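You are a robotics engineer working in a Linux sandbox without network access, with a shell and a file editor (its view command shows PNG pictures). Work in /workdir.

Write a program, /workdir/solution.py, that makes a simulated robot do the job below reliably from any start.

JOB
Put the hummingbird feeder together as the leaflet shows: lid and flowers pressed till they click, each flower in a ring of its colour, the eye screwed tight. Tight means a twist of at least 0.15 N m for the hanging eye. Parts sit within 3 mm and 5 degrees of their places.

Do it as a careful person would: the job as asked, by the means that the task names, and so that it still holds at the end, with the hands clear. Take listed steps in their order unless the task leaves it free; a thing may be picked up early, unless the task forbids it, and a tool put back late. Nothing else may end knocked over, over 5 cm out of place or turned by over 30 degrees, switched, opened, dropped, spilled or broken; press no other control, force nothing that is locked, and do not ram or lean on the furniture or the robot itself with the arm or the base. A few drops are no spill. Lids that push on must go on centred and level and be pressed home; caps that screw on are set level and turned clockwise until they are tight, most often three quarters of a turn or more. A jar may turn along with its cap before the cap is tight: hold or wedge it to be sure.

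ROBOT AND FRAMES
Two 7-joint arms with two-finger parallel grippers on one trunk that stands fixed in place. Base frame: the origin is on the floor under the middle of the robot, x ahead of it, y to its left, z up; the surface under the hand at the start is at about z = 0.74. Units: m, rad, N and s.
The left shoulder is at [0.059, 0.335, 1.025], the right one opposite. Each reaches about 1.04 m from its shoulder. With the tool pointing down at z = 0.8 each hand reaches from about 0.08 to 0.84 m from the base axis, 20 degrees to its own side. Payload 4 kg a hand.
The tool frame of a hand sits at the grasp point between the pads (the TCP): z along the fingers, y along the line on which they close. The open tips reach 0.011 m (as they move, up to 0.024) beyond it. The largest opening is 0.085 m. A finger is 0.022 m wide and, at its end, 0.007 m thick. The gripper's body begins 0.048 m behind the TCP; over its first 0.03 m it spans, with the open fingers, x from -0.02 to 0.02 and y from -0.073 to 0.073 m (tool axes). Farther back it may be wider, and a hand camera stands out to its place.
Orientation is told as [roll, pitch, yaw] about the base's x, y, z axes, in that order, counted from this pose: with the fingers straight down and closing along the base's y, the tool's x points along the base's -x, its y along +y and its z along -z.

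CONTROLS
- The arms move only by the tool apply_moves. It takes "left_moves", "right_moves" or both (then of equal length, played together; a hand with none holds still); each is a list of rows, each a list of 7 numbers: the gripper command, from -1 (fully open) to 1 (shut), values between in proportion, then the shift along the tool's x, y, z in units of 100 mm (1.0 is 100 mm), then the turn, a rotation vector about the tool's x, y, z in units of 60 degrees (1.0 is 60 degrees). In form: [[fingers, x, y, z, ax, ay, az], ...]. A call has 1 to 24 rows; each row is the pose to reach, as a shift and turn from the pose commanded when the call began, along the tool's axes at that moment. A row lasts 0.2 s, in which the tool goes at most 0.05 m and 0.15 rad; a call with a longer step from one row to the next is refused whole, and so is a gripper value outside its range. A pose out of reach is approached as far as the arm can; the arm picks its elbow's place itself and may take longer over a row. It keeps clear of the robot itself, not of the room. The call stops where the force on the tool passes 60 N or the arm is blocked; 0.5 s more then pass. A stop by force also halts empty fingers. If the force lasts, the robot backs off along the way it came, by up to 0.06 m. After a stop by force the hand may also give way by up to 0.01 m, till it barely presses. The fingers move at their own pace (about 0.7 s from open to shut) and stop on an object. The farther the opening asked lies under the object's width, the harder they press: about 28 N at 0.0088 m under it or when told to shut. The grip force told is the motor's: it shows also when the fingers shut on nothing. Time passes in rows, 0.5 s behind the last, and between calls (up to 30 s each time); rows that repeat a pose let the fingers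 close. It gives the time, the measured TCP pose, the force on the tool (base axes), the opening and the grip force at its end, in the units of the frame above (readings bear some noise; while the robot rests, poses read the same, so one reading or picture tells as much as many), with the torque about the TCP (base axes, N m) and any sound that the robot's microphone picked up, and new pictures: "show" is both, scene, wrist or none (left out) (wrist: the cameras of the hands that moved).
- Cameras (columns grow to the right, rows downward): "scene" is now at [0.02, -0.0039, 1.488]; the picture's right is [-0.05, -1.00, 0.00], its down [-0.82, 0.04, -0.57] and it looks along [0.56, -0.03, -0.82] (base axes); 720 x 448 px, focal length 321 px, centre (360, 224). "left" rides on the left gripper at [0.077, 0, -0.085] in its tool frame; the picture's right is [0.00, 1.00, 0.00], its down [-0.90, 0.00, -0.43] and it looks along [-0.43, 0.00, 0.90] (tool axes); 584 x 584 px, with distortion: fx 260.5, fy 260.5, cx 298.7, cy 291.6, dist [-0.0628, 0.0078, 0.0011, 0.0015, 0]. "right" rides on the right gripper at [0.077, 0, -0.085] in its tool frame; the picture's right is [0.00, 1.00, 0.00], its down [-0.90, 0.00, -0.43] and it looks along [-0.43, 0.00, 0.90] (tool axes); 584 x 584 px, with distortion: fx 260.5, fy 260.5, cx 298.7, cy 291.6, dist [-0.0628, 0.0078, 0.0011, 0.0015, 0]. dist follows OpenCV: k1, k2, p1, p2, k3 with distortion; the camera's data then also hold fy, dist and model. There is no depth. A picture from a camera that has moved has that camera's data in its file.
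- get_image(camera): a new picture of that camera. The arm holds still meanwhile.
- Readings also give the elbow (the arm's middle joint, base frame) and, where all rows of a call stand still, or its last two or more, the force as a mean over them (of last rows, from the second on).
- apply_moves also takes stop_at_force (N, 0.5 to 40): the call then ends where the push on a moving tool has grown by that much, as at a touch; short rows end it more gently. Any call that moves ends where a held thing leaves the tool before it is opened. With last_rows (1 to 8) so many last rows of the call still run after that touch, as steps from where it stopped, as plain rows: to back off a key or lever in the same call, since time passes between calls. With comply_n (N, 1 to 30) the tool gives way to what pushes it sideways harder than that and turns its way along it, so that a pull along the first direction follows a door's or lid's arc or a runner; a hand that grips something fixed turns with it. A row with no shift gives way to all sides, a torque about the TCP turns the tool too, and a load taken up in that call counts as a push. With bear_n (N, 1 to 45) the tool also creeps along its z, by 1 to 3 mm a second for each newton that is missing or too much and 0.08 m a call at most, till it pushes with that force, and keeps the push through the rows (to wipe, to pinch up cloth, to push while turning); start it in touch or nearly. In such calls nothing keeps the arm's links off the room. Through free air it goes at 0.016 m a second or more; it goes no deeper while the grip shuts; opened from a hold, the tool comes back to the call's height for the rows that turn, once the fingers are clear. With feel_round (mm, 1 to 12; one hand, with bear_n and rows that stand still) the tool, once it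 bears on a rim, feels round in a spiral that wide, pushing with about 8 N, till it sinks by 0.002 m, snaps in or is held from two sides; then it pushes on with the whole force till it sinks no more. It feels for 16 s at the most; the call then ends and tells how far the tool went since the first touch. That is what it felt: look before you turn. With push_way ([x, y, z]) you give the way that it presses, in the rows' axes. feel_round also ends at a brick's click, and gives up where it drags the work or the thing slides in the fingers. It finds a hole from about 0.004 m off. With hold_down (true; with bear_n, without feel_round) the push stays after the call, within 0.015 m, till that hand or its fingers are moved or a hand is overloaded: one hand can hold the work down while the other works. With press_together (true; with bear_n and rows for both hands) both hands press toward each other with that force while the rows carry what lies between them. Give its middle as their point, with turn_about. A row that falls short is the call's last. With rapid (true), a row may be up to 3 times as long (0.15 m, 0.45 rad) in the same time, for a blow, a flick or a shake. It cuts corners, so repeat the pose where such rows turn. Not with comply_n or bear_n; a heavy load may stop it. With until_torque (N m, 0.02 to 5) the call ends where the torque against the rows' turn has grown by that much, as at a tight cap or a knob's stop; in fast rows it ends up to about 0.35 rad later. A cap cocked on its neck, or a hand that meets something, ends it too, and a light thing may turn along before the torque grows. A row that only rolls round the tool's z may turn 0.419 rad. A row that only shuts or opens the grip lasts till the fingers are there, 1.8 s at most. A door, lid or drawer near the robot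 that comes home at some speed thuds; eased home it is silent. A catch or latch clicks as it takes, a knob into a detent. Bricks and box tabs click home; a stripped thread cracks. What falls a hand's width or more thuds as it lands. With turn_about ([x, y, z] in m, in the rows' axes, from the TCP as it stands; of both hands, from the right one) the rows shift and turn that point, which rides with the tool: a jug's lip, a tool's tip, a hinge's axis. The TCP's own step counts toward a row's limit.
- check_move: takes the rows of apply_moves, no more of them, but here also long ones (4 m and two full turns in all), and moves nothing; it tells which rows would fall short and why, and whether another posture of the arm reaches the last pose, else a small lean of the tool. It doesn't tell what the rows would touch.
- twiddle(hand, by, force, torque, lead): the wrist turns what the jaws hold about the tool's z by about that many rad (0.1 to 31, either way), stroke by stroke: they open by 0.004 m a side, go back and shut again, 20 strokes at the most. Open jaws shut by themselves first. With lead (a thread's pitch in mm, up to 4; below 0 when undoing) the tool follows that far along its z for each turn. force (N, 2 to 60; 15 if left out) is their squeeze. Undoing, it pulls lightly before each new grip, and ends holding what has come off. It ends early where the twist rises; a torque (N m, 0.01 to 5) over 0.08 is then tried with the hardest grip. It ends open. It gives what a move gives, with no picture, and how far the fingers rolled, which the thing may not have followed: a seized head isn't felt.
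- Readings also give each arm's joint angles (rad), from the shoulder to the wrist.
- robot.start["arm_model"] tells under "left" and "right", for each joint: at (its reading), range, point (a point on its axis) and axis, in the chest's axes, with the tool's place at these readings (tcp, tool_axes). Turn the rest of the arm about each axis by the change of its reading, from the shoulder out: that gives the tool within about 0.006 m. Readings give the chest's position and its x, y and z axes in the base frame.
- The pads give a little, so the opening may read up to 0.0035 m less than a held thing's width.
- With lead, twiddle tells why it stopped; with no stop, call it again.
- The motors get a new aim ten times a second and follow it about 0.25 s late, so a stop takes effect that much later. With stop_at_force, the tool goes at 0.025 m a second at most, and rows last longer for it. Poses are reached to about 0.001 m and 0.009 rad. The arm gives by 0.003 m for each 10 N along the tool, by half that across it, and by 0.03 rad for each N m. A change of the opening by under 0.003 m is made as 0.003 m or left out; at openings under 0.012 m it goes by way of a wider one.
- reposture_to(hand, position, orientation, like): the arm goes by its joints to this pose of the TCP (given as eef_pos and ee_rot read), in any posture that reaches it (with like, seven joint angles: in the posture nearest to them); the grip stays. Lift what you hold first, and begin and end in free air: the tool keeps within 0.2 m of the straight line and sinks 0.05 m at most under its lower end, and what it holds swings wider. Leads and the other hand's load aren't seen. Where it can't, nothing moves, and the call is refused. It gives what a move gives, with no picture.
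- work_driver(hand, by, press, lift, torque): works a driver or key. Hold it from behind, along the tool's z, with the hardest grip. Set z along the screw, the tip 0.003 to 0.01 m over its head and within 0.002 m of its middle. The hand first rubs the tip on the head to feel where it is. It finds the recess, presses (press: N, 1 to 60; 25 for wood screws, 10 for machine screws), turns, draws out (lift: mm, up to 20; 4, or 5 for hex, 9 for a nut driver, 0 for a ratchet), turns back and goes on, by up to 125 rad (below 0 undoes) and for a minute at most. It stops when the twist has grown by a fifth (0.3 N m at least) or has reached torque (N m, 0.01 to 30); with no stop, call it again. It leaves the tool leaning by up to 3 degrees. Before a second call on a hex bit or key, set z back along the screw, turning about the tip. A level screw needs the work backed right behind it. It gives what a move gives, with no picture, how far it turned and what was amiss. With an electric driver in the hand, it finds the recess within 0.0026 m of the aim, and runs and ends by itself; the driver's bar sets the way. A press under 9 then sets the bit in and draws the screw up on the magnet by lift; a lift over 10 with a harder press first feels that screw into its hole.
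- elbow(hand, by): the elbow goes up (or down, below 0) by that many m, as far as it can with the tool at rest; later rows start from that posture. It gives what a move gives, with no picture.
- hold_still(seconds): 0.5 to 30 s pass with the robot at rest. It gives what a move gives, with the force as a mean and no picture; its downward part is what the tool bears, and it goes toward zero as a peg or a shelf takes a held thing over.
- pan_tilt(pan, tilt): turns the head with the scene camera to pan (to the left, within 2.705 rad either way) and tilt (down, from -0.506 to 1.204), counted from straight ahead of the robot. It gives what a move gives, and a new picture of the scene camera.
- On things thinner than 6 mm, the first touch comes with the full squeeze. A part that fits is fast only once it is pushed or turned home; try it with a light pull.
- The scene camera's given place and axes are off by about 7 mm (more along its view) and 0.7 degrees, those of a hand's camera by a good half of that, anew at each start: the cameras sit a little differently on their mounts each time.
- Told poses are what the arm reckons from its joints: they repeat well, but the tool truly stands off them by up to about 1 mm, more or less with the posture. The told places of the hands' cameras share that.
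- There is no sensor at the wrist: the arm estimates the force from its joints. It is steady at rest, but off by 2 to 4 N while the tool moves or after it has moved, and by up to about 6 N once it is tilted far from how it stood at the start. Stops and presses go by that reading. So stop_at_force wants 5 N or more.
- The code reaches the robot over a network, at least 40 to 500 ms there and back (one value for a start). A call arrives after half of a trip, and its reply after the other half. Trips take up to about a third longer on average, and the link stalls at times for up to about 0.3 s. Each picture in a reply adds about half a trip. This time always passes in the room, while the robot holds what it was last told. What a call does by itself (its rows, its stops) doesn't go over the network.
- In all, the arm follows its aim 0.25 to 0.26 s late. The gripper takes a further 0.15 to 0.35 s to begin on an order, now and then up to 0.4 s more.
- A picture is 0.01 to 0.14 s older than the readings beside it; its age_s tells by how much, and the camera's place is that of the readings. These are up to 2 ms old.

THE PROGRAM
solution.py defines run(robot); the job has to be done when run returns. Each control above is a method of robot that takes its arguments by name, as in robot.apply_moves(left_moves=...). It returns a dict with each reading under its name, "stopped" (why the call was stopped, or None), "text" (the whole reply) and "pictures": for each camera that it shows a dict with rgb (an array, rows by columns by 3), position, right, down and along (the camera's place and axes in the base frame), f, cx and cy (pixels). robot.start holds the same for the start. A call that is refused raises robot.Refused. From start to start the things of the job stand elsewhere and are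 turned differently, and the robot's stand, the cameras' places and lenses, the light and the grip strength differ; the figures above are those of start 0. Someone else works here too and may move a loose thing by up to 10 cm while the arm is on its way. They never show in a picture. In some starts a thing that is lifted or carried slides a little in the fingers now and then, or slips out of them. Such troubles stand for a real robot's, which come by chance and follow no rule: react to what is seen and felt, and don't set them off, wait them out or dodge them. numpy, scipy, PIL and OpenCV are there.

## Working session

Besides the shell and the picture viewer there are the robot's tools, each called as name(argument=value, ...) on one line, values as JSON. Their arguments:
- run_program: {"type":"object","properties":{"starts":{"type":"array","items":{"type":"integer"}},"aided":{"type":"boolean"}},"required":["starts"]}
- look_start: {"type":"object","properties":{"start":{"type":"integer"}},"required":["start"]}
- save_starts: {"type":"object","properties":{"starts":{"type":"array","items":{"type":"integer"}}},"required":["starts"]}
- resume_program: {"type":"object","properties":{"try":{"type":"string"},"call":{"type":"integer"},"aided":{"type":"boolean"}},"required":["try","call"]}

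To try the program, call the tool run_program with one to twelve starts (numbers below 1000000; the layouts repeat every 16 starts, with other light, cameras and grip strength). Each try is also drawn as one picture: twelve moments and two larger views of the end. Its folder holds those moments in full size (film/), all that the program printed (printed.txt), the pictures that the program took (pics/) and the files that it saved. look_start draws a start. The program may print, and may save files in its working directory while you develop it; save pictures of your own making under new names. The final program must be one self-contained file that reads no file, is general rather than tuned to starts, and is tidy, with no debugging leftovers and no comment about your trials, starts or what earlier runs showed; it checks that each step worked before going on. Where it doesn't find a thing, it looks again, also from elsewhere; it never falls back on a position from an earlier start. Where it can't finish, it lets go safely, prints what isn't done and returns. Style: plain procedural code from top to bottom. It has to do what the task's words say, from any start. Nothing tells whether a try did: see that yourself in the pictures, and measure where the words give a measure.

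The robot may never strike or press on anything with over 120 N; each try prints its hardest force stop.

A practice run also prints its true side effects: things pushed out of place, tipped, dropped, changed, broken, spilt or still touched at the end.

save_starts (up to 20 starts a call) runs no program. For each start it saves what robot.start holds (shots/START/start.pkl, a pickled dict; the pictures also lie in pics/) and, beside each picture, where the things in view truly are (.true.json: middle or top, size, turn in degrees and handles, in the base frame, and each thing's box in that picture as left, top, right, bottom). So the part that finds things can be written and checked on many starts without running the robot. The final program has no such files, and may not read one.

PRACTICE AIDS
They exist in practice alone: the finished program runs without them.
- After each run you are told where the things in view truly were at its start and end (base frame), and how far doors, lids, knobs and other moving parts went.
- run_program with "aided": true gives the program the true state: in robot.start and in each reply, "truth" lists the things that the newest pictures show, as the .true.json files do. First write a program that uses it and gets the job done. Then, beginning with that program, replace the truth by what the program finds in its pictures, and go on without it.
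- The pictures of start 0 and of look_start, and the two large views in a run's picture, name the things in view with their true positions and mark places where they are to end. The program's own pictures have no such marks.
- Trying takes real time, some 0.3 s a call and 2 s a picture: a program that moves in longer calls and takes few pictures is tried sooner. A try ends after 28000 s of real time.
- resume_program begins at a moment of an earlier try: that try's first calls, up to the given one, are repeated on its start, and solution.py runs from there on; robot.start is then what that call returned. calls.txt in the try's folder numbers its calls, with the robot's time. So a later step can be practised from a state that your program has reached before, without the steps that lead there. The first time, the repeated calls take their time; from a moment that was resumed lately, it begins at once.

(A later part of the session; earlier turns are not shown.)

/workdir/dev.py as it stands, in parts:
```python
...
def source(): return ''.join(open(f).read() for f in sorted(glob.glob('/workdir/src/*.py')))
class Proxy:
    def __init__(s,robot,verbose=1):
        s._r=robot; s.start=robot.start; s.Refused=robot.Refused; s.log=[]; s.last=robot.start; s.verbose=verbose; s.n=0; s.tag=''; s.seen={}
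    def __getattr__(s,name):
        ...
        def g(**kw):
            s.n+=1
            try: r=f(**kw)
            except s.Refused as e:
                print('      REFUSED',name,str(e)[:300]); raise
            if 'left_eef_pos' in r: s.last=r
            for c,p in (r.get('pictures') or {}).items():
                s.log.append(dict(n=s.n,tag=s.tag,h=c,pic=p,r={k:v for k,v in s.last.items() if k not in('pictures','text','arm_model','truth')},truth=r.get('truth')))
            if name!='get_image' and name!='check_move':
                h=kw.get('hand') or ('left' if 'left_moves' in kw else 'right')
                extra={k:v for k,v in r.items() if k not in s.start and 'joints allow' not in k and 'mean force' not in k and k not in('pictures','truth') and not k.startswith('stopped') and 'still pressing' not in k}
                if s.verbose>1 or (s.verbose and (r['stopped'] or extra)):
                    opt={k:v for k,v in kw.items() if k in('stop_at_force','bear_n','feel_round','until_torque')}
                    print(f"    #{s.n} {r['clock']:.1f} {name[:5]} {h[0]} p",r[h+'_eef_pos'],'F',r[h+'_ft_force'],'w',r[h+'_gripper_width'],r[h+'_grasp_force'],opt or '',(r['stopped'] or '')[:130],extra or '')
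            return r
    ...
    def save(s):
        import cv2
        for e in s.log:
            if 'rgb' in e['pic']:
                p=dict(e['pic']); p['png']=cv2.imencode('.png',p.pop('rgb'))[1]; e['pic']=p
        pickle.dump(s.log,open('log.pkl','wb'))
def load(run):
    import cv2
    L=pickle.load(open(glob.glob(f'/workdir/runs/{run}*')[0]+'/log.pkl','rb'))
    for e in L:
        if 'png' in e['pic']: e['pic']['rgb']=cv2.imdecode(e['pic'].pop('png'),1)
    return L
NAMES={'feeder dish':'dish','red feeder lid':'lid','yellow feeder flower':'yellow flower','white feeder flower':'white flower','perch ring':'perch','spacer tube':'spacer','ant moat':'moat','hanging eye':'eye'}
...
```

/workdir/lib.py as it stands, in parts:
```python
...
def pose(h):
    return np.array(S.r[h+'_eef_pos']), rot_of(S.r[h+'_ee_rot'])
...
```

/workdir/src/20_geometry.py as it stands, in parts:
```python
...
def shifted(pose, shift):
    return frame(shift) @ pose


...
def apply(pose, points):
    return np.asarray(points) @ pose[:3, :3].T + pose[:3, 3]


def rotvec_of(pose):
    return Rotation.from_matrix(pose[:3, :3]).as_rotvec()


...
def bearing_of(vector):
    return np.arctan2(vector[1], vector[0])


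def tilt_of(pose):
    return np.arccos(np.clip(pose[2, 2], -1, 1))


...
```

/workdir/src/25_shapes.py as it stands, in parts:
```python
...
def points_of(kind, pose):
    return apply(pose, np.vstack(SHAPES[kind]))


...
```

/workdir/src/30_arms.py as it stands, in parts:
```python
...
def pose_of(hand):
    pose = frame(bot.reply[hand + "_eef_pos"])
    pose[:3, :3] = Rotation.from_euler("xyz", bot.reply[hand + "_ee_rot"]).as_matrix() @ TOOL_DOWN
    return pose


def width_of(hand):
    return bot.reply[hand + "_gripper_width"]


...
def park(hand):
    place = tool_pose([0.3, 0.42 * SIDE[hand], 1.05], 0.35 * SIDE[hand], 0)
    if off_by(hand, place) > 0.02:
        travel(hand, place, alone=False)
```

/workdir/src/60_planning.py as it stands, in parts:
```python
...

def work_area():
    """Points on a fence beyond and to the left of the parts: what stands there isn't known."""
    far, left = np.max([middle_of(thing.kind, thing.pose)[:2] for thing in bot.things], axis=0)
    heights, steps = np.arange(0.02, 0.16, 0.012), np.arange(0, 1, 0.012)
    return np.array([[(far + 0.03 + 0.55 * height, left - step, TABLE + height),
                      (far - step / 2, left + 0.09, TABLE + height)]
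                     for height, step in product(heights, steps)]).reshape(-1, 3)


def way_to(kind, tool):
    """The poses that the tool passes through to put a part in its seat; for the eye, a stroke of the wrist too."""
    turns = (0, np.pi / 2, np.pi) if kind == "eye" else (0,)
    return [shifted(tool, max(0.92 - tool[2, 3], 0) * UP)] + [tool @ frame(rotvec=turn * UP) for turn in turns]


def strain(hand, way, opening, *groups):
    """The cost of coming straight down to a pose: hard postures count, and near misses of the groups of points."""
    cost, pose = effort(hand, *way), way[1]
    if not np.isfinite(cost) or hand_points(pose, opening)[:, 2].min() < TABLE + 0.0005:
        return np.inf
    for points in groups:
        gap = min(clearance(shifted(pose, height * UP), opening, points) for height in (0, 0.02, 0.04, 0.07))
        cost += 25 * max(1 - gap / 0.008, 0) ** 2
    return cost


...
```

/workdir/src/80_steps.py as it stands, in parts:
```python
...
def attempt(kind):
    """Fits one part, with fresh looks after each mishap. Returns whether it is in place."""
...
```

```bash
cd /workdir; python3 - <<'E'
s=open('/workdir/src/60_planning.py').read()
a=s.index('def work_area'); b=s.index('def way_to')
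s=s[:a]+'''def work_area():
    """Points on a fence round the parts: what stands beyond them and to their sides isn't known."""
    places = np.array([thing.pose[:2, 3] for thing in bot.things])
    (far, left), right = places.max(axis=0), np.percentile(places[:, 1], 20)
    return np.array([[(far + 0.03 + 0.55 * height, left - step, TABLE + height),
                      (far - step / 2, left + 0.09, TABLE + height),
                      (far - step / 2, right - 0.25, TABLE + 1.3 * height)]
                     for height, step in product(np.arange(0.02, 0.16, 0.012), np.arange(0, 1, 0.012))]).reshape(-1, 3)


'''+s[b:]
s=s.replace('''    for points in groups:
''','''    cost += 4 * max(0.05 - SIDE[hand] * pose[1, 3], 0) + pose[2, 0] * (1 - np.cos(bearing_of(pose[:3, 0])))
    for points in groups:
''').replace("pose[2, 0] * (1 - np.cos","abs(pose[2, 0]) * (1 - np.cos")
open('/workdir/src/60_planning.py','w').write(s)
E
cat > driver.py <<'E'
# development driver: runs the program with logging and comparisons against the truth
import copy,traceback,os
exec(open('/workdir/dev.py').read())
exec(source())
_run=run
G=globals()
def _truth(kind,near=None):
    for e in P.log[::-1][:3]:
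        T=[t for t in e['truth'] or [] if NAMES.get(t['name'])==kind]
        if T: return min(T,key=lambda t:norm(np.array(t['centre'])-near)) if near is not None else T[0]
def _cmp(kind,pose):
    c=apply(pose,np.array([0,0,(np.vstack(SHAPES[kind])[:,2].max())/2]))
    t=_truth(kind,c); s=f"{kind} at {c} tilt {np.degrees(tilt_of(pose)):.0f} turn {np.degrees(bearing_of(pose[:3,0])):.1f}"
    if t: s+=f" | err {((c-t['centre'])*1000).round(1)} true tilt {t['tilt']} yaw {t['yaw']}"
    return s
def _d(tool): return 'b%d l%d'%(np.degrees(bearing_of(tool[:3,0])),np.degrees(np.arcsin(tool[2,0])))
def _wrap(name,after=None,before=None,tag=None):
    f=G[name]
    def g(*a,**k):
        old=P.tag
        if tag: P.tag=tag(*a,**k)
        if before: before(*a,**k)
        try: r=f(*a,**k)
        finally: P.tag=old
        if after:
            try: after(r,*a,**k)
            except Exception: traceback.print_exc()
        return r
    G[name]=g
def _state(kind):
    st={k:v for k,v in vars(bot).items() if k not in('robot','reply')}
    pickle.dump(st,open(f'state_{P.n}.pkl','wb')); print(f"== #{P.n} t={bot.reply['clock']:.0f} {kind}")
def _examined(r,thing): print('  examine',r,_cmp(thing.kind,thing.pose))
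def _ms(r,views,kind,place): print(f'     match {kind} {r[1]:.3f} tilt {np.degrees(tilt_of(r[0])):.0f} z {points_of(kind,r[0])[:,2].min():.4f}')
def _hold(r,hand,view):
    h=bot.held[hand]; print('  held',_cmp(h.kind,pose_of(hand)@h.pose),'moved',((pose_of(hand)@h.pose-pose_of(hand)@G['_h0'])[:3,3]*1000).round(1))
def _instrument():
    _wrap('fit',before=_state)
    _wrap('survey',tag=lambda **k:'survey',after=lambda r,**k:print('  survey',[(t.kind,*t.pose[:2,3].round(2).tolist()) for t in bot.things]))
    _wrap('calibrate',tag=lambda *a:'calibrate',after=lambda r,h,l:print('  mount',h,(bot.mount[h][:3,3]*1000).round(1),(rotvec_of(bot.mount[h])*1000).round(1)))
    _wrap('examine',tag=lambda t:'examine '+t.kind,after=_examined)
    _wrap('match_small',after=_ms)
    _wrap('look_again',tag=lambda h,t:'again '+t.kind,after=lambda r,h,t:print('  again',_cmp(t.kind,t.pose)))
    _wrap('pick_up',before=lambda h,t,g,*a:print('  pick',h,_d(t.pose@g)),after=lambda r,h,*a:print('  width',width_of(h)))
    _wrap('aim_at_seat',tag=lambda h:'aim '+bot.held[h].kind,after=lambda r,h:print('  aim',h,_d(r@inv(bot.held[h].pose)),_cmp('lid',bot.feeder) if bot.fitted else _cmp('dish',shifted(bot.feeder,-.026*UP))))
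    _wrap('measure_hold',before=lambda h,v:G.update(_h0=bot.held[h].pose),after=_hold)
    _wrap('measure_dish',after=lambda r,v:print('  ',_cmp('dish',r)))
    _wrap('thread',after=lambda r,*a:print(f'  thread above {r[1]*1000:.1f}'))
    _wrap('confirm_seated',tag=lambda h,k,s:'confirm '+k)
    _wrap('measure_round',after=lambda r,v,k,*a:print('     round',len(v),r is not None and _cmp(k,r)))
    _wrap('pass_on',tag=lambda *a:'pass')
def run(robot):
    global P
    P=Proxy(robot,1)
    P.extra=lambda h:dict(mount=bot.mount.get(h),held=copy.deepcopy(bot.held.get(h)),feeder=bot.feeder)
    _instrument()
    try:
        if RESUME:
            vars(bot).update(pickle.load(open(RESUME,'rb')),robot=P,reply=robot.start)
            if 'left_eef_pos' not in robot.start: bot.reply=P.hold_still(seconds=0.5)
            main()
        else: _run(P)
    finally:
        print('cpu',time.process_time(),'clock',P.last['clock'],'calls',P.n); P.save()
def main():
    while bot.to_do and attempt(bot.to_do[0]): print(f"The {bot.to_do.pop(0)} is in place.")
    for hand in HANDS: park(hand)
E
sed -i "s/truth=r.get('truth')))/truth=r.get('truth'),**s.extra(c)))/; s/s.tag=''; s.seen={}/s.tag=''; s.extra=lambda h:{}/" dev.py
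cat > solution.py <<'E'
RESUME=None
exec(open('/workdir/driver.py').read())
E
python3 t_plan.py "[9]"
```

```text
layout 9 [ 0.591 -0.061]
  lid            [0.42 0.26] l pick b  72 l 38 0.9 0.4 | place b   8 l 38 0.1 0.5  t 0.6
  yellow flower  [ 0.78 -0.16] r pick b   6 l 20 0.2 0.0 | place b  23 l 20 0.2 0.0  t 1.2
  yellow flower  [0.53 0.12] l pick b  33 l 20 0.1 0.1 | place b -66 l 20 0.1 0.5  t 0.9
  yellow flower  [ 0.46 -0.06] r pick b -71 l  0 0.1 0.0 | place b 158 l  0 0.6 0.0  t 0.7
  white flower   [0.59 0.15] l pick b  28 l 38 0.2 0.1 | place b  -6 l 38 0.1 0.4  t 1.3
  white flower   [0.76 0.3 ] l pick b  20 l 38 0.1 0.0 | place b-111 l 38 0.4 2.2  t 0.8
  white flower   [0.63 0.33] r pick b  75 l 38 0.7 1.9 | place b  83 l 38 0.1 0.6  t 0.6
  perch          [ 0.5 -0.3] r pick b -91 l 38 0.9 0.6 | place b -51 l 38 0.4 7.4  t 0.1
  spacer         [ 0.67 -0.2 ] r pick b -31 l 38 0.1 0.1 | place b -21 l 38 0.1 0.2  t 1.0
  moat           [ 0.77 -0.  ] r pick b   3 l 38 0.1 0.2 | place b -21 l 38 0.1 0.0  t 0.7
  eye            [ 0.74 -0.33] r pick b-164 l-17 0.5 0.6 | pass [0.  0.9 0.4] 0.0 0.0 | place b  23 l  0 4.0 0.4  t 0.4
```

run_program(starts=[0], aided=true)

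```text
start 0: the program ran to its end; ended at 800 s after 358 calls; force stops 0; side effects: none; picture: runs/023_start0/film.png
truly, at the start (base frame, m): feeder dish middle [0.507, 0.003, 0.8], turned -112.0 degrees; perch ring middle [0.556, -0.292, 0.746], turned -13.0 degrees; spacer tube middle [0.72, 0.039, 0.757], turned -150.0 degrees; ant moat middle [0.758, -0.244, 0.752], turned 132.0 degrees; red feeder lid middle [0.423, 0.205, 0.752], turned -12.0 degrees; yellow feeder flower middle [0.707, -0.045, 0.752], turned -5.0 degrees; white feeder flower middle [0.62, 0.186, 0.752], turned -42.0 degrees; yellow feeder flower middle [0.652, -0.054, 0.752], turned 109.0 degrees; white feeder flower middle [0.57, 0.258, 0.752], turned 76.0 degrees; yellow feeder flower middle [0.659, 0.313, 0.752], turned 57.0 degrees; white feeder flower middle [0.742, -0.16, 0.752], turned -108.0 degrees; hanging eye middle [0.501, -0.127, 0.749], turned -176.0 degrees; flower rack middle [0.71, 0.17, 0.748], turned -90.0 degrees; thumb nut middle [0.6, -0.5, 0.747], turned -90.0 degrees; leaflet middle [0.929, -0.04, 0.873], turned -90.0 degrees
truly, at the end (base frame, m): feeder dish middle [0.507, 0.003, 0.8], turned -112.0 degrees; perch ring middle [0.556, -0.292, 0.746], turned -13.0 degrees; spacer tube middle [0.72, 0.039, 0.757], turned -150.0 degrees; ant moat middle [0.758, -0.244, 0.752], turned 132.0 degrees; red feeder lid middle [0.32, -0.041, 0.752], turned -30.0 degrees; yellow feeder flower middle [0.707, -0.045, 0.752], turned -5.0 degrees; white feeder flower middle [0.62, 0.186, 0.752], turned -42.0 degrees; yellow feeder flower middle [0.652, -0.054, 0.752], turned 109.0 degrees; white feeder flower middle [0.57, 0.258, 0.752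], turned 76.0 degrees; yellow feeder flower middle [0.659, 0.313, 0.752], turned 57.0 degrees; white feeder flower middle [0.742, -0.16, 0.752], turned -108.0 degrees; hanging eye middle [0.501, -0.127, 0.749], turned -176.0 degrees; lamp crown middle [0.5, -0.525, 0.776], turned -90.0 degrees; thumb nut middle [0.6, -0.5, 0.747], turned -90.0 degrees
  dish at [0.5059 0.0033 0.8   ] tilt 0 turn 0.0 | err [-1.1  0.3  0. ] true tilt 0 yaw -112.0
  examine True dish at [0.5059 0.0033 0.8   ] tilt 0 turn 0.0 | err [-1.1  0.3  0. ] true tilt 0 yaw -112.0
  examine True lid at [ 0.3192 -0.0398  0.7521] tilt 0 turn 89.7 | err [-0.8  1.2  0.1] true tilt 0 yaw -30.0
  pick left b-135 l38
     round 1 lid at [ 0.3192 -0.0394  0.7521] tilt 0 turn 89.7 | err [-0.8  1.6  0.1] true tilt 0 yaw -30.0
  again lid at [ 0.3192 -0.0394  0.7521] tilt 0 turn 89.7 | err [-0.8  1.6  0.1] true tilt 0 yaw -30.0
  width 0.0267
      REFUSED reposture_to it found no way there; nothing moved
While fitting the lid: the left arm found no way: it found no way there; nothing moved.
    #297 666.6 apply l p [0.3277, -0.0329, 0.7784] F [0.1, -0.7, 1.2] w 0.0267 27.9 {'stop_at_force': 6} stopped in row 13 (left hand): the force on the tool changed by as much as was asked; the commanded pose now lies on the row's lin 
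== #300 t=672 lid
  survey [('dish', 0.51, 0.0), ('lid', 0.32, -0.04), ('perch', 0.56, -0.29), ('eye', 0.5, -0.13), ('spacer', 0.5, -0.44), ('yellow flower', 0.65, -0.05), ('white flower', 0.75, -0.16), ('moat', 0.76, -0.24), ('white flower', 0.62, 0.19), ('yellow flower', 0.71, -0.05), ('spacer', 0.71, 0.04), ('yellow flower', 0.76, 0.46), ('yellow flower', 0.66, 0.31), ('white flower', 0.44, 0.47), ('white flower', 0.57, 0.26)]
   dish at [0.5059 0.0032 0.8   ] tilt 0 turn 0.0 | err [-1.1  0.2  0. ] true tilt 0 yaw -112.0
  examine True dish at [0.5059 0.0032 0.8   ] tilt 0 turn 0.0 | err [-1.1  0.2  0. ] true tilt 0 yaw -112.0
  examine True lid at [ 0.3194 -0.0399  0.752 ] tilt 0 turn 89.8 | err [-1.6  1.1  0. ] true tilt 0 yaw -30.0
  pick left b-135 l38
     round 1 lid at [ 0.3198 -0.0394  0.752 ] tilt 0 turn 89.8 | err [-1.2  1.6  0. ] true tilt 0 yaw -30.0
  again lid at [ 0.3198 -0.0394  0.752 ] tilt 0 turn 89.8 | err [-1.2  1.6  0. ] true tilt 0 yaw -30.0
  width 0.0267
      REFUSED reposture_to it found no way there; nothing moved
While fitting the lid: the left arm found no way: it found no way there; nothing moved.
    #353 785.9 apply l p [0.328, -0.0328, 0.7788] F [0.5, 0.3, 4.1] w 0.0267 27.6 {'stop_at_force': 6} stopped in row 12 (left hand): the force on the tool changed by as much as was asked; the commanded pose now lies on the row's lin 
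Not done: lid, yellow flower, yellow flower, yellow flower, white flower, white flower, white flower, perch, spacer, moat, eye.
cpu 20.832215044 clock 799.9 calls 358
```

```bash
cd /workdir; cut -c1-330 runs/023_start0/printed.txt | head -50; grep -n -i refus runs/023_start0/calls.txt | head; sed -n 55,80p runs/023_start0/calls.txt | cut -c1-260
```

```text
== #0 t=0 lid
  survey [('dish', 0.5, 0.01), ('lid', 0.42, 0.21), ('perch', 0.56, -0.29), ('eye', 0.5, -0.13), ('spacer', 0.5, -0.44), ('yellow flower', 0.65, -0.05), ('white flower', 0.74, -0.16), ('moat', 0.76, -0.24), ('white flower', 0.62, 0.19), ('yellow flower', 0.7, -0.04), ('spacer', 0.71, 0.05), ('yellow flower', 0.66, 0.32), ('white
  mount left [ 5.2 -1.2 -7.1] [-6.7 -3.1 -3. ]
   dish at [0.506  0.0034 0.8   ] tilt 0 turn 0.0 | err [-1.   0.4  0. ] true tilt 0 yaw -112.0
  examine True dish at [0.506  0.0034 0.8   ] tilt 0 turn 0.0 | err [-1.   0.4  0. ] true tilt 0 yaw -112.0
  examine True lid at [0.4223 0.2053 0.7521] tilt 0 turn 107.4 | err [-0.7  0.3  0.1] true tilt 0 yaw -12.0
  pick left b-117 l38
     round 1 lid at [0.4226 0.206  0.7521] tilt 0 turn 107.4 | err [-0.4  1.   0.1] true tilt 0 yaw -12.0
  again lid at [0.4226 0.206  0.7521] tilt 0 turn 107.4 | err [-0.4  1.   0.1] true tilt 0 yaw -12.0
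  width 0.0267
      REFUSED reposture_to it found no way there; nothing moved
While fitting the lid: the left arm found no way: it found no way there; nothing moved.
    #80 199.2 apply l p [0.3276, -0.0323, 0.7783] F [1.5, 0.1, 2.6] w 0.0267 27.9 {'stop_at_force': 6} stopped in row 12 (left hand): the force on the tool changed by as much as was asked; the commanded pose now lies on the row's lin 
== #83 t=204 lid
  survey [('dish', 0.51, 0.0), ('lid', 0.32, -0.04), ('perch', 0.56, -0.29), ('eye', 0.5, -0.13), ('spacer', 0.5, -0.44), ('yellow flower', 0.65, -0.05), ('white flower', 0.74, -0.16), ('moat', 0.76, -0.24), ('white flower', 0.62, 0.19), ('yellow flower', 0.7, -0.05), ('spacer', 0.71, 0.04), ('yellow flower', 0.76, 0.47), ('yell
   dish at [0.506  0.0033 0.8   ] tilt 0 turn 0.0 | err [-1.   0.3  0. ] true tilt 0 yaw -112.0
  examine True dish at [0.506  0.0033 0.8   ] tilt 0 turn 0.0 | err [-1.   0.3  0. ] true tilt 0 yaw -112.0
  examine True lid at [ 0.3188 -0.04    0.7522] tilt 0 turn 89.9 | err [-1.2  1.   0.2] true tilt 0 yaw -30.0
  pick left b-135 l39
     round 1 lid at [ 0.3191 -0.0393  0.7522] tilt 0 turn 89.9 | err [-0.9  1.7  0.2] true tilt 0 yaw -30.0
  again lid at [ 0.3191 -0.0393  0.7522] tilt 0 turn 89.9 | err [-0.9  1.7  0.2] true tilt 0 yaw -30.0
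  width 0.0267
      REFUSED reposture_to it found no way there; nothing moved
While fitting the lid: the left arm found no way: it found no way there; nothing moved.
    #134 315.3 apply l p [0.3279, -0.0325, 0.7794] F [0.5, 0.7, 4.4] w 0.0267 27.8 {'stop_at_force': 6} stopped in row 12 (left hand): the force on the tool changed by as much as was asked; the commanded pose now lies on the row's lin 
== #137 t=320 lid
  survey [('dish', 0.51, 0.0), ('lid', 0.32, -0.04), ('perch', 0.56, -0.29), ('eye', 0.5, -0.13), ('spacer', 0.5, -0.44), ('yellow flower', 0.65, -0.05), ('white flower', 0.75, -0.16), ('moat', 0.76, -0.24), ('white flower', 0.62, 0.19), ('yellow flower', 0.71, -0.05), ('spacer', 0.71, 0.04), ('yellow flower', 0.66, 0.31), ('whi
   dish at [0.5058 0.0035 0.8   ] tilt 0 turn 0.0 | err [-1.2  0.5  0. ] true tilt 0 yaw -112.0
  examine True dish at [0.5058 0.0035 0.8   ] tilt 0 turn 0.0 | err [-1.2  0.5  0. ] true tilt 0 yaw -112.0
  examine True lid at [ 0.3191 -0.0399  0.7522] tilt 0 turn 89.8 | err [-0.9  1.1  0.2] true tilt 0 yaw -30.0
  pick left b-135 l38
     round 1 lid at [ 0.3192 -0.0394  0.7522] tilt 0 turn 89.8 | err [-0.8  1.6  0.2] true tilt 0 yaw -30.0
  again lid at [ 0.3192 -0.0394  0.7522] tilt 0 turn 89.8 | err [-0.8  1.6  0.2] true tilt 0 yaw -30.0
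  width 0.0267
      REFUSED reposture_to it found no way there; nothing moved
While fitting the lid: the left arm found no way: it found no way there; nothing moved.
    #188 431.5 apply l p [0.3274, -0.032, 0.7791] F [0.4, -0.7, 3.3] w 0.0267 28.1 {'stop_at_force': 6} stopped in row 12 (left hand): the force on the tool changed by as much as was asked; the commanded pose now lies on the row's lin 
== #191 t=437 lid
  survey [('dish', 0.51, 0.0), ('lid', 0.32, -0.04), ('perch', 0.56, -0.29), ('eye', 0.5, -0.13), ('spacer', 0.5, -0.44), ('yellow flower', 0.65, -0.05), ('white flower', 0.75, -0.16), ('moat', 0.76, -0.24), ('white flower', 0.62, 0.19), ('yellow flower', 0.7, -0.05), ('spacer', 0.71, 0.04), ('yellow flower', 0.76, 0.47), ('yell
   dish at [0.5057 0.0036 0.8   ] tilt 0 turn 0.0 | err [-1.3  0.6  0. ] true tilt 0 yaw -112.0
  examine True dish at [0.5057 0.0036 0.8   ] tilt 0 turn 0.0 | err [-1.3  0.6  0. ] true tilt 0 yaw -112.0
  examine True lid at [ 0.3187 -0.0395  0.7523] tilt 0 turn 90.2 | err [-1.3  0.5  0.3] true tilt 0 yaw -30.0
  pick left b-134 l38
     round 1 lid at [ 0.3189 -0.0391  0.7523] tilt 0 turn 90.2 | err [-1.1  0.9  0.3] true tilt 0 yaw -30.0
  again lid at [ 0.3189 -0.0391  0.7523] tilt 0 turn 90.2 | err [-1.1  0.9  0.3] true tilt 0 yaw -30.0
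  width 0.0273
      REFUSED reposture_to it found no way there; nothing moved
While fitting the lid: the left arm found no way: it found no way there; nothing moved.
    #242 548.0 apply l p [0.3274, -0.0329, 0.7791] F [-1.0, -0.2, 5.1] w 0.0267 27.8 {'stop_at_force': 6} stopped in row 13 (left hand): the force on the tool changed by as much as was asked; the commanded pose now lies on the row's lin 
== #245 t=553 lid
55 155.2 s get_image
56 157.3 s apply_moves
57 157.7 s get_image
58 159.8 s apply_moves
59 163.3 s reposture_to
60 165.0 s apply_moves
61 165.4 s get_image
62 167.3 s apply_moves
63 167.7 s get_image
64 170.3 s apply_moves
65 172.7 s reposture_to
66 174.3 s apply_moves
67 176.2 s apply_moves
68 177.8 s apply_moves
69 178.2 s get_image
70 179.7 s apply_moves
71 182.3 s apply_moves
72 184.5 s apply_moves
73 186.4 s apply_moves
74 188.0 s apply_moves
75 189.6 s apply_moves
76 192.7 s reposture_to
77 194.4 s apply_moves
78 196.0 s apply_moves
79 199.2 s apply_moves
80 200.8 s apply_moves
```

```bash
cd /workdir && ls && wc -l src/*.py && cat src/10_head.py src/20_geometry.py src/25_shapes.py
```

```text
cam.py
dev.py
driver.py
lib.py
pics
runs
sheet.py
shots
solution.py
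src
start0
t_col.py
t_col2.py
t_gaps.py
t_maps.py
t_plan.py
t_spot.py
   76 src/10_head.py
   60 src/20_geometry.py
   92 src/25_shapes.py
  179 src/30_arms.py
  171 src/40_pictures.py
  175 src/45_measuring.py
  189 src/50_finding.py
  144 src/60_planning.py
  187 src/70_handling.py
  180 src/80_steps.py
 1453 total
"""Puts the hummingbird feeder together as its leaflet shows.

Order: lid, yellow flowers, white flowers, perch ring, spacer tube, ant moat, hanging eye.
Poses are 4x4 matrices in the base frame. A part's own frame has its origin in the middle
of its foot and its z along the axis that stands upright in the finished feeder.
"""
from itertools import product
from types import SimpleNamespace

import cv2
import numpy as np
from numpy.linalg import inv, norm
from scipy.optimize import least_squares, minimize
from scipy.spatial.transform import Rotation

HANDS = ("left", "right")
SIDE = {"left": 1.0, "right": -1.0}
OTHER = {"left": "right", "right": "left"}
UP = np.array([0.0, 0.0, 1.0])
TOOL_DOWN = np.diag([-1.0, 1.0, -1.0])
THIRD, SIXTH = 2 * np.pi / 3, np.pi / 3
ALL_ROUND = np.radians(np.arange(0, 360, 15))

# The robot.
UPPER_ARM, FOREARM, WRIST_TO_TCP = 0.4208, 0.3143, 0.3095
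JOINT_LIMITS = np.array([3.05, 2.19, 3.05, 2.53, 3.05, 2.04, 3.05])
REACH = 0.715
FULL_OPENING = 0.085
GAPE, RELEASE = 0.018, 0.011  # how much wider than a part the fingers open to take it, and to let it go
CAMERA_IN_TOOL = np.array([0.077, 0.0, -0.085])
FULL_LEAN = 0.68  # at this lean the hand's camera looks straight down on what the fingers hold
TRAVEL_Z = 1.0
LOOKING_Z = 1.025  # the camera's height for a close look, with the hand clear of everything

# The feeder.
TABLE = 0.74
ROD_TOP = TABLE + 0.12
PORT_CIRCLE = 0.05
THREAD_PITCH = 0.00115
TIGHT = 0.45
# Round edges that can be measured from above: their height on the part, and the radii between which they lie.
RING, DOT, DISH_RIM = (0.011, 0.0085, 0.012), (0.023, 0.0005, 0.0035), (0.032, 0.069, 0.075)
# The large parts as seen from above: their tone, its height, and the radii between which it lies.
LARGE = {"dish": ("white", 0.028, 0.03, 0.072), "lid": ("red", 0.011, 0.03, 0.075),
         "perch": ("dark", 0.004, 0.092, 0.099)}

# For each part: its tone and a round edge on top; the width that the fingers take, the height of their lowest
# corner and the ways they may face; the height of its seat over the table and how far above that it meets the rod
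# or its hole; the force that clicks it home; and the tilts at which it can rest. A part that rests at a tilt with
# a grip given, as (height on its axis, width), is picked up there and passed to the other hand.
FLOWER = dict(mark=DOT, width=0.025, corner=0.0145, bearings=ALL_ROUND, seat=0.0245, entry=0.012, click=18,
              rests={0: None, 53: None, 90: (-0.0025, 0.008), 180: (0.0025, 0.008)})
PARTS = {kind: SimpleNamespace(**facts) for kind, facts in {
    "lid": dict(mark=(0.024, 0.0035, 0.0155), width=0.028, corner=0.013, bearings=ALL_ROUND,
                seat=0.026, entry=0.094, click=20),
    "yellow flower": dict(FLOWER, tone="yellow"),
    "white flower": dict(FLOWER, tone="white"),
    "perch": dict(mark=(0.014, 0.014, 0.0205), width=0.038, corner=0.002, bearings=SIXTH + THIRD * np.arange(3),
                  seat=0.0365, entry=0.0135, click=0),
    "spacer": dict(tone="black", mark=(0.035, 0.0035, 0.0105), width=0.018, corner=0.016, bearings=ALL_ROUND,
                   seat=0.05, entry=0.07, click=0, rests={0: None, 90: (0.0, 0.018)}),
    "moat": dict(tone="red", mark=(0.024, 0.025, 0.0295), width=0.056, corner=0.008, bearings=ALL_ROUND,
                 seat=0.085, entry=0.035, click=0, rests={0: None, 90: (-0.005, 0.056)}),
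    "eye": dict(tone="yellow", mark=None, width=0.006, corner=0.024, bearings=np.array([0, np.pi]),
                seat=0.116, entry=0.004, click=0, rests={0: None, 108: (0.006, 0.026)}),
}.items()}
STEPS = ["lid"] + 3 * ["yellow flower"] + 3 * ["white flower"] + ["perch", "spacer", "moat", "eye"]
FLOWERS = ("yellow flower", "white flower")

bot = SimpleNamespace()


class Trouble(Exception):
    """A step went wrong in a way that another attempt may put right."""


# ---------------------------------------------------------------- geometry

def frame(position=(0, 0, 0), rotvec=(0, 0, 0)):
    pose = np.eye(4)
    pose[:3, :3] = Rotation.from_rotvec(rotvec).as_matrix()
    pose[:3, 3] = position
    return pose


def shifted(pose, shift):
    return frame(shift) @ pose


def nudged(pose, change):
    """The pose after a shift and a turn about its own origin, both given along the base's axes."""
    return frame(pose[:3, 3] + change[:3], change[3:]) @ shifted(pose, -pose[:3, 3])


def apply(pose, points):
    return np.asarray(points) @ pose[:3, :3].T + pose[:3, 3]


def rotvec_of(pose):
    return Rotation.from_matrix(pose[:3, :3]).as_rotvec()


def heading(angle):
    return np.stack([np.cos(angle), np.sin(angle), np.zeros_like(angle)], axis=-1)


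def bearing_of(vector):
    return np.arctan2(vector[1], vector[0])


def tilt_of(pose):
    return np.arccos(np.clip(pose[2, 2], -1, 1))


def apart(a, b):
    """The level distance between two poses."""
    return norm(a[:2, 3] - b[:2, 3])


def wrapped(angle, period=2 * np.pi):
    return (angle + period / 2) % period - period / 2


def tool_pose(position, bearing, lean):
    """Fingers down, the camera's side toward the bearing, the wrist leaning away from that side."""
    return frame(position, bearing * UP) @ frame(rotvec=(0, -lean, 0)) @ frame(rotvec=(np.pi, 0, 0))


def camera_over(point, height, pose, back=0.0, left=0.0):
    """The pose with the same orientation that has the hand's camera at that height over the point,
    or drawn back from there toward the wrist, or to the left."""
    ahead = heading(bearing_of(pose[:3, 0]))
    camera = np.append(point[:2], height) - back * ahead + left * np.cross(UP, ahead)
    return shifted(pose, camera - apply(pose, CAMERA_IN_TOOL))


# ---------------------------------------------------------------- shapes

def turned(*profile):
    """Points on a convex solid of revolution, from (radius, height) pairs in mm."""
    rings = [radius * heading(np.linspace(0, 2 * np.pi, 10 + int(radius), endpoint=False)) + height * UP
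             for radius, height in profile]
    return np.vstack(rings) / 1000


def wire(path, radius):
    """Convex pieces of a wire that runs through the points of the path, all in mm."""
    ball = np.vstack([turned((radius, 0), (0.7 * radius, 0.7 * radius), (0.7 * radius, -0.7 * radius)),
                      np.outer([radius, -radius], UP) / 1000])[::2]
    return [np.vstack([ball + a / 1000, ball + b / 1000]) for a, b in zip(path, path[1:])]


def spokes_and_rim():
    rim = wire(96 * heading(np.linspace(0, 2 * np.pi, 37)) + 2.5 * UP, 2.5)
    spokes = [wire(np.outer(np.linspace(21, 96, 16), heading(k * THIRD)) + 2.5 * UP, 2.5) for k in range(3)]
    return rim + sum(spokes, [])


# Each part as a list of convex pieces.
FLOWER_SHAPE = [turned((12.8, 12), (12.8, 18), (12.8, 25)), turned((3, 0), (4, 3), (4, 12))]
SHAPES = {
    "dish": [turned((64, 0), (72, 32)), turned(*[(3.5, height) for height in range(30, 121, 6)])],
    "lid": [turned((14, 11), (14, 24)), turned((76, 0), (76, 11))],
    "yellow flower": FLOWER_SHAPE,
    "white flower": FLOWER_SHAPE,
    "perch": [turned((19, 0), (19, 14))] + spokes_and_rim(),
    "spacer": [turned((9, 0), (9, 12), (9, 24), (9, 35))],
    "moat": [turned((28, 0), (28, 12), (28, 24))],
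    "eye": [turned((13, 0), (13, 16))] + wire(13.3 * heading(np.linspace(0, 2 * np.pi, 13))[:, [0, 2, 1]] + 31 * UP, 2.8),
}


def points_of(kind, pose):
    return apply(pose, np.vstack(SHAPES[kind]))


def middle_of(kind, pose):
    points = points_of(kind, pose)
    return (points.min(axis=0) + points.max(axis=0)) / 2


def resting(kind, place, tilt=0.0, turn=0.0):
    """The pose of a part that rests at that tilt, with its middle over the place and its lowest point on it."""
    pose = frame(rotvec=turn * UP) @ frame(rotvec=(tilt, 0, 0))
    return shifted(pose, place - np.append(middle_of(kind, pose)[:2], points_of(kind, pose)[:, 2].min()))


def ports_of(lid, height):
    """The middles of the lid's six ports; the even ones have the yellow rings."""
    return apply(lid, PORT_CIRCLE * heading(SIXTH * np.arange(6)) + height * UP)


def finger_reach(opening):
    """How far the finger tips lie beyond the TCP."""
    return np.sqrt(0.05715 ** 2 - (opening / 2 - 0.0049) ** 2) - 0.0325


def hand_boxes(opening):
    """The hand as boxes in the tool frame, each as its lowest and its highest corner."""
    pad, tip = opening / 2, finger_reach(opening)
    finger = np.array([[[-0.011, pad, tip - 0.015], [0.011, pad + 0.009, tip]],
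                       [[-0.011, pad, tip - 0.037], [0.011, pad + 0.014, tip - 0.015]],
                       [[-0.02, pad - 0.004, -0.048], [0.02, pad + 0.04, tip - 0.036]]])
    body = np.array([[[-0.02, -0.073, -0.1], [0.02, 0.073, -0.048]],
                     [[-0.058, -0.02, -0.118], [-0.02, 0.02, -0.082]],
                     [[0.03, -0.014, -0.118], [0.096, 0.014, -0.085]],
                     [[0.03, -0.046, -0.17], [0.075, 0.046, -0.135]],
                     [[-0.042, -0.042, -0.36], [0.042, 0.042, -0.1]]])
    return np.sort(np.concatenate([finger, finger * [1, -1, 1], body]), axis=1)


def box_points(boxes, count):
    shares = np.stack(np.meshgrid(*[np.linspace(0, 1, count)] * 3), axis=-1).reshape(-1, 3)
    return boxes[:, :1] + shares * (boxes[:, 1:] - boxes[:, :1])


def hand_points(pose, opening):
    return apply(pose, box_points(hand_boxes(opening), 4).reshape(-1, 3))


def clearance(pose, opening, obstacles):
    """The least distance between the hand and the obstacles' points."""
    near = apply(inv(pose), obstacles[norm(obstacles - apply(pose, [0, 0, -0.06]), axis=1) < 0.16])
    boxes = hand_boxes(opening)
    beyond = np.maximum(np.maximum(boxes[:, :1] - near, near - boxes[:, 1:]), 0)
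    return np.sqrt(np.sum(beyond ** 2, axis=2).min(initial=1.0))
```

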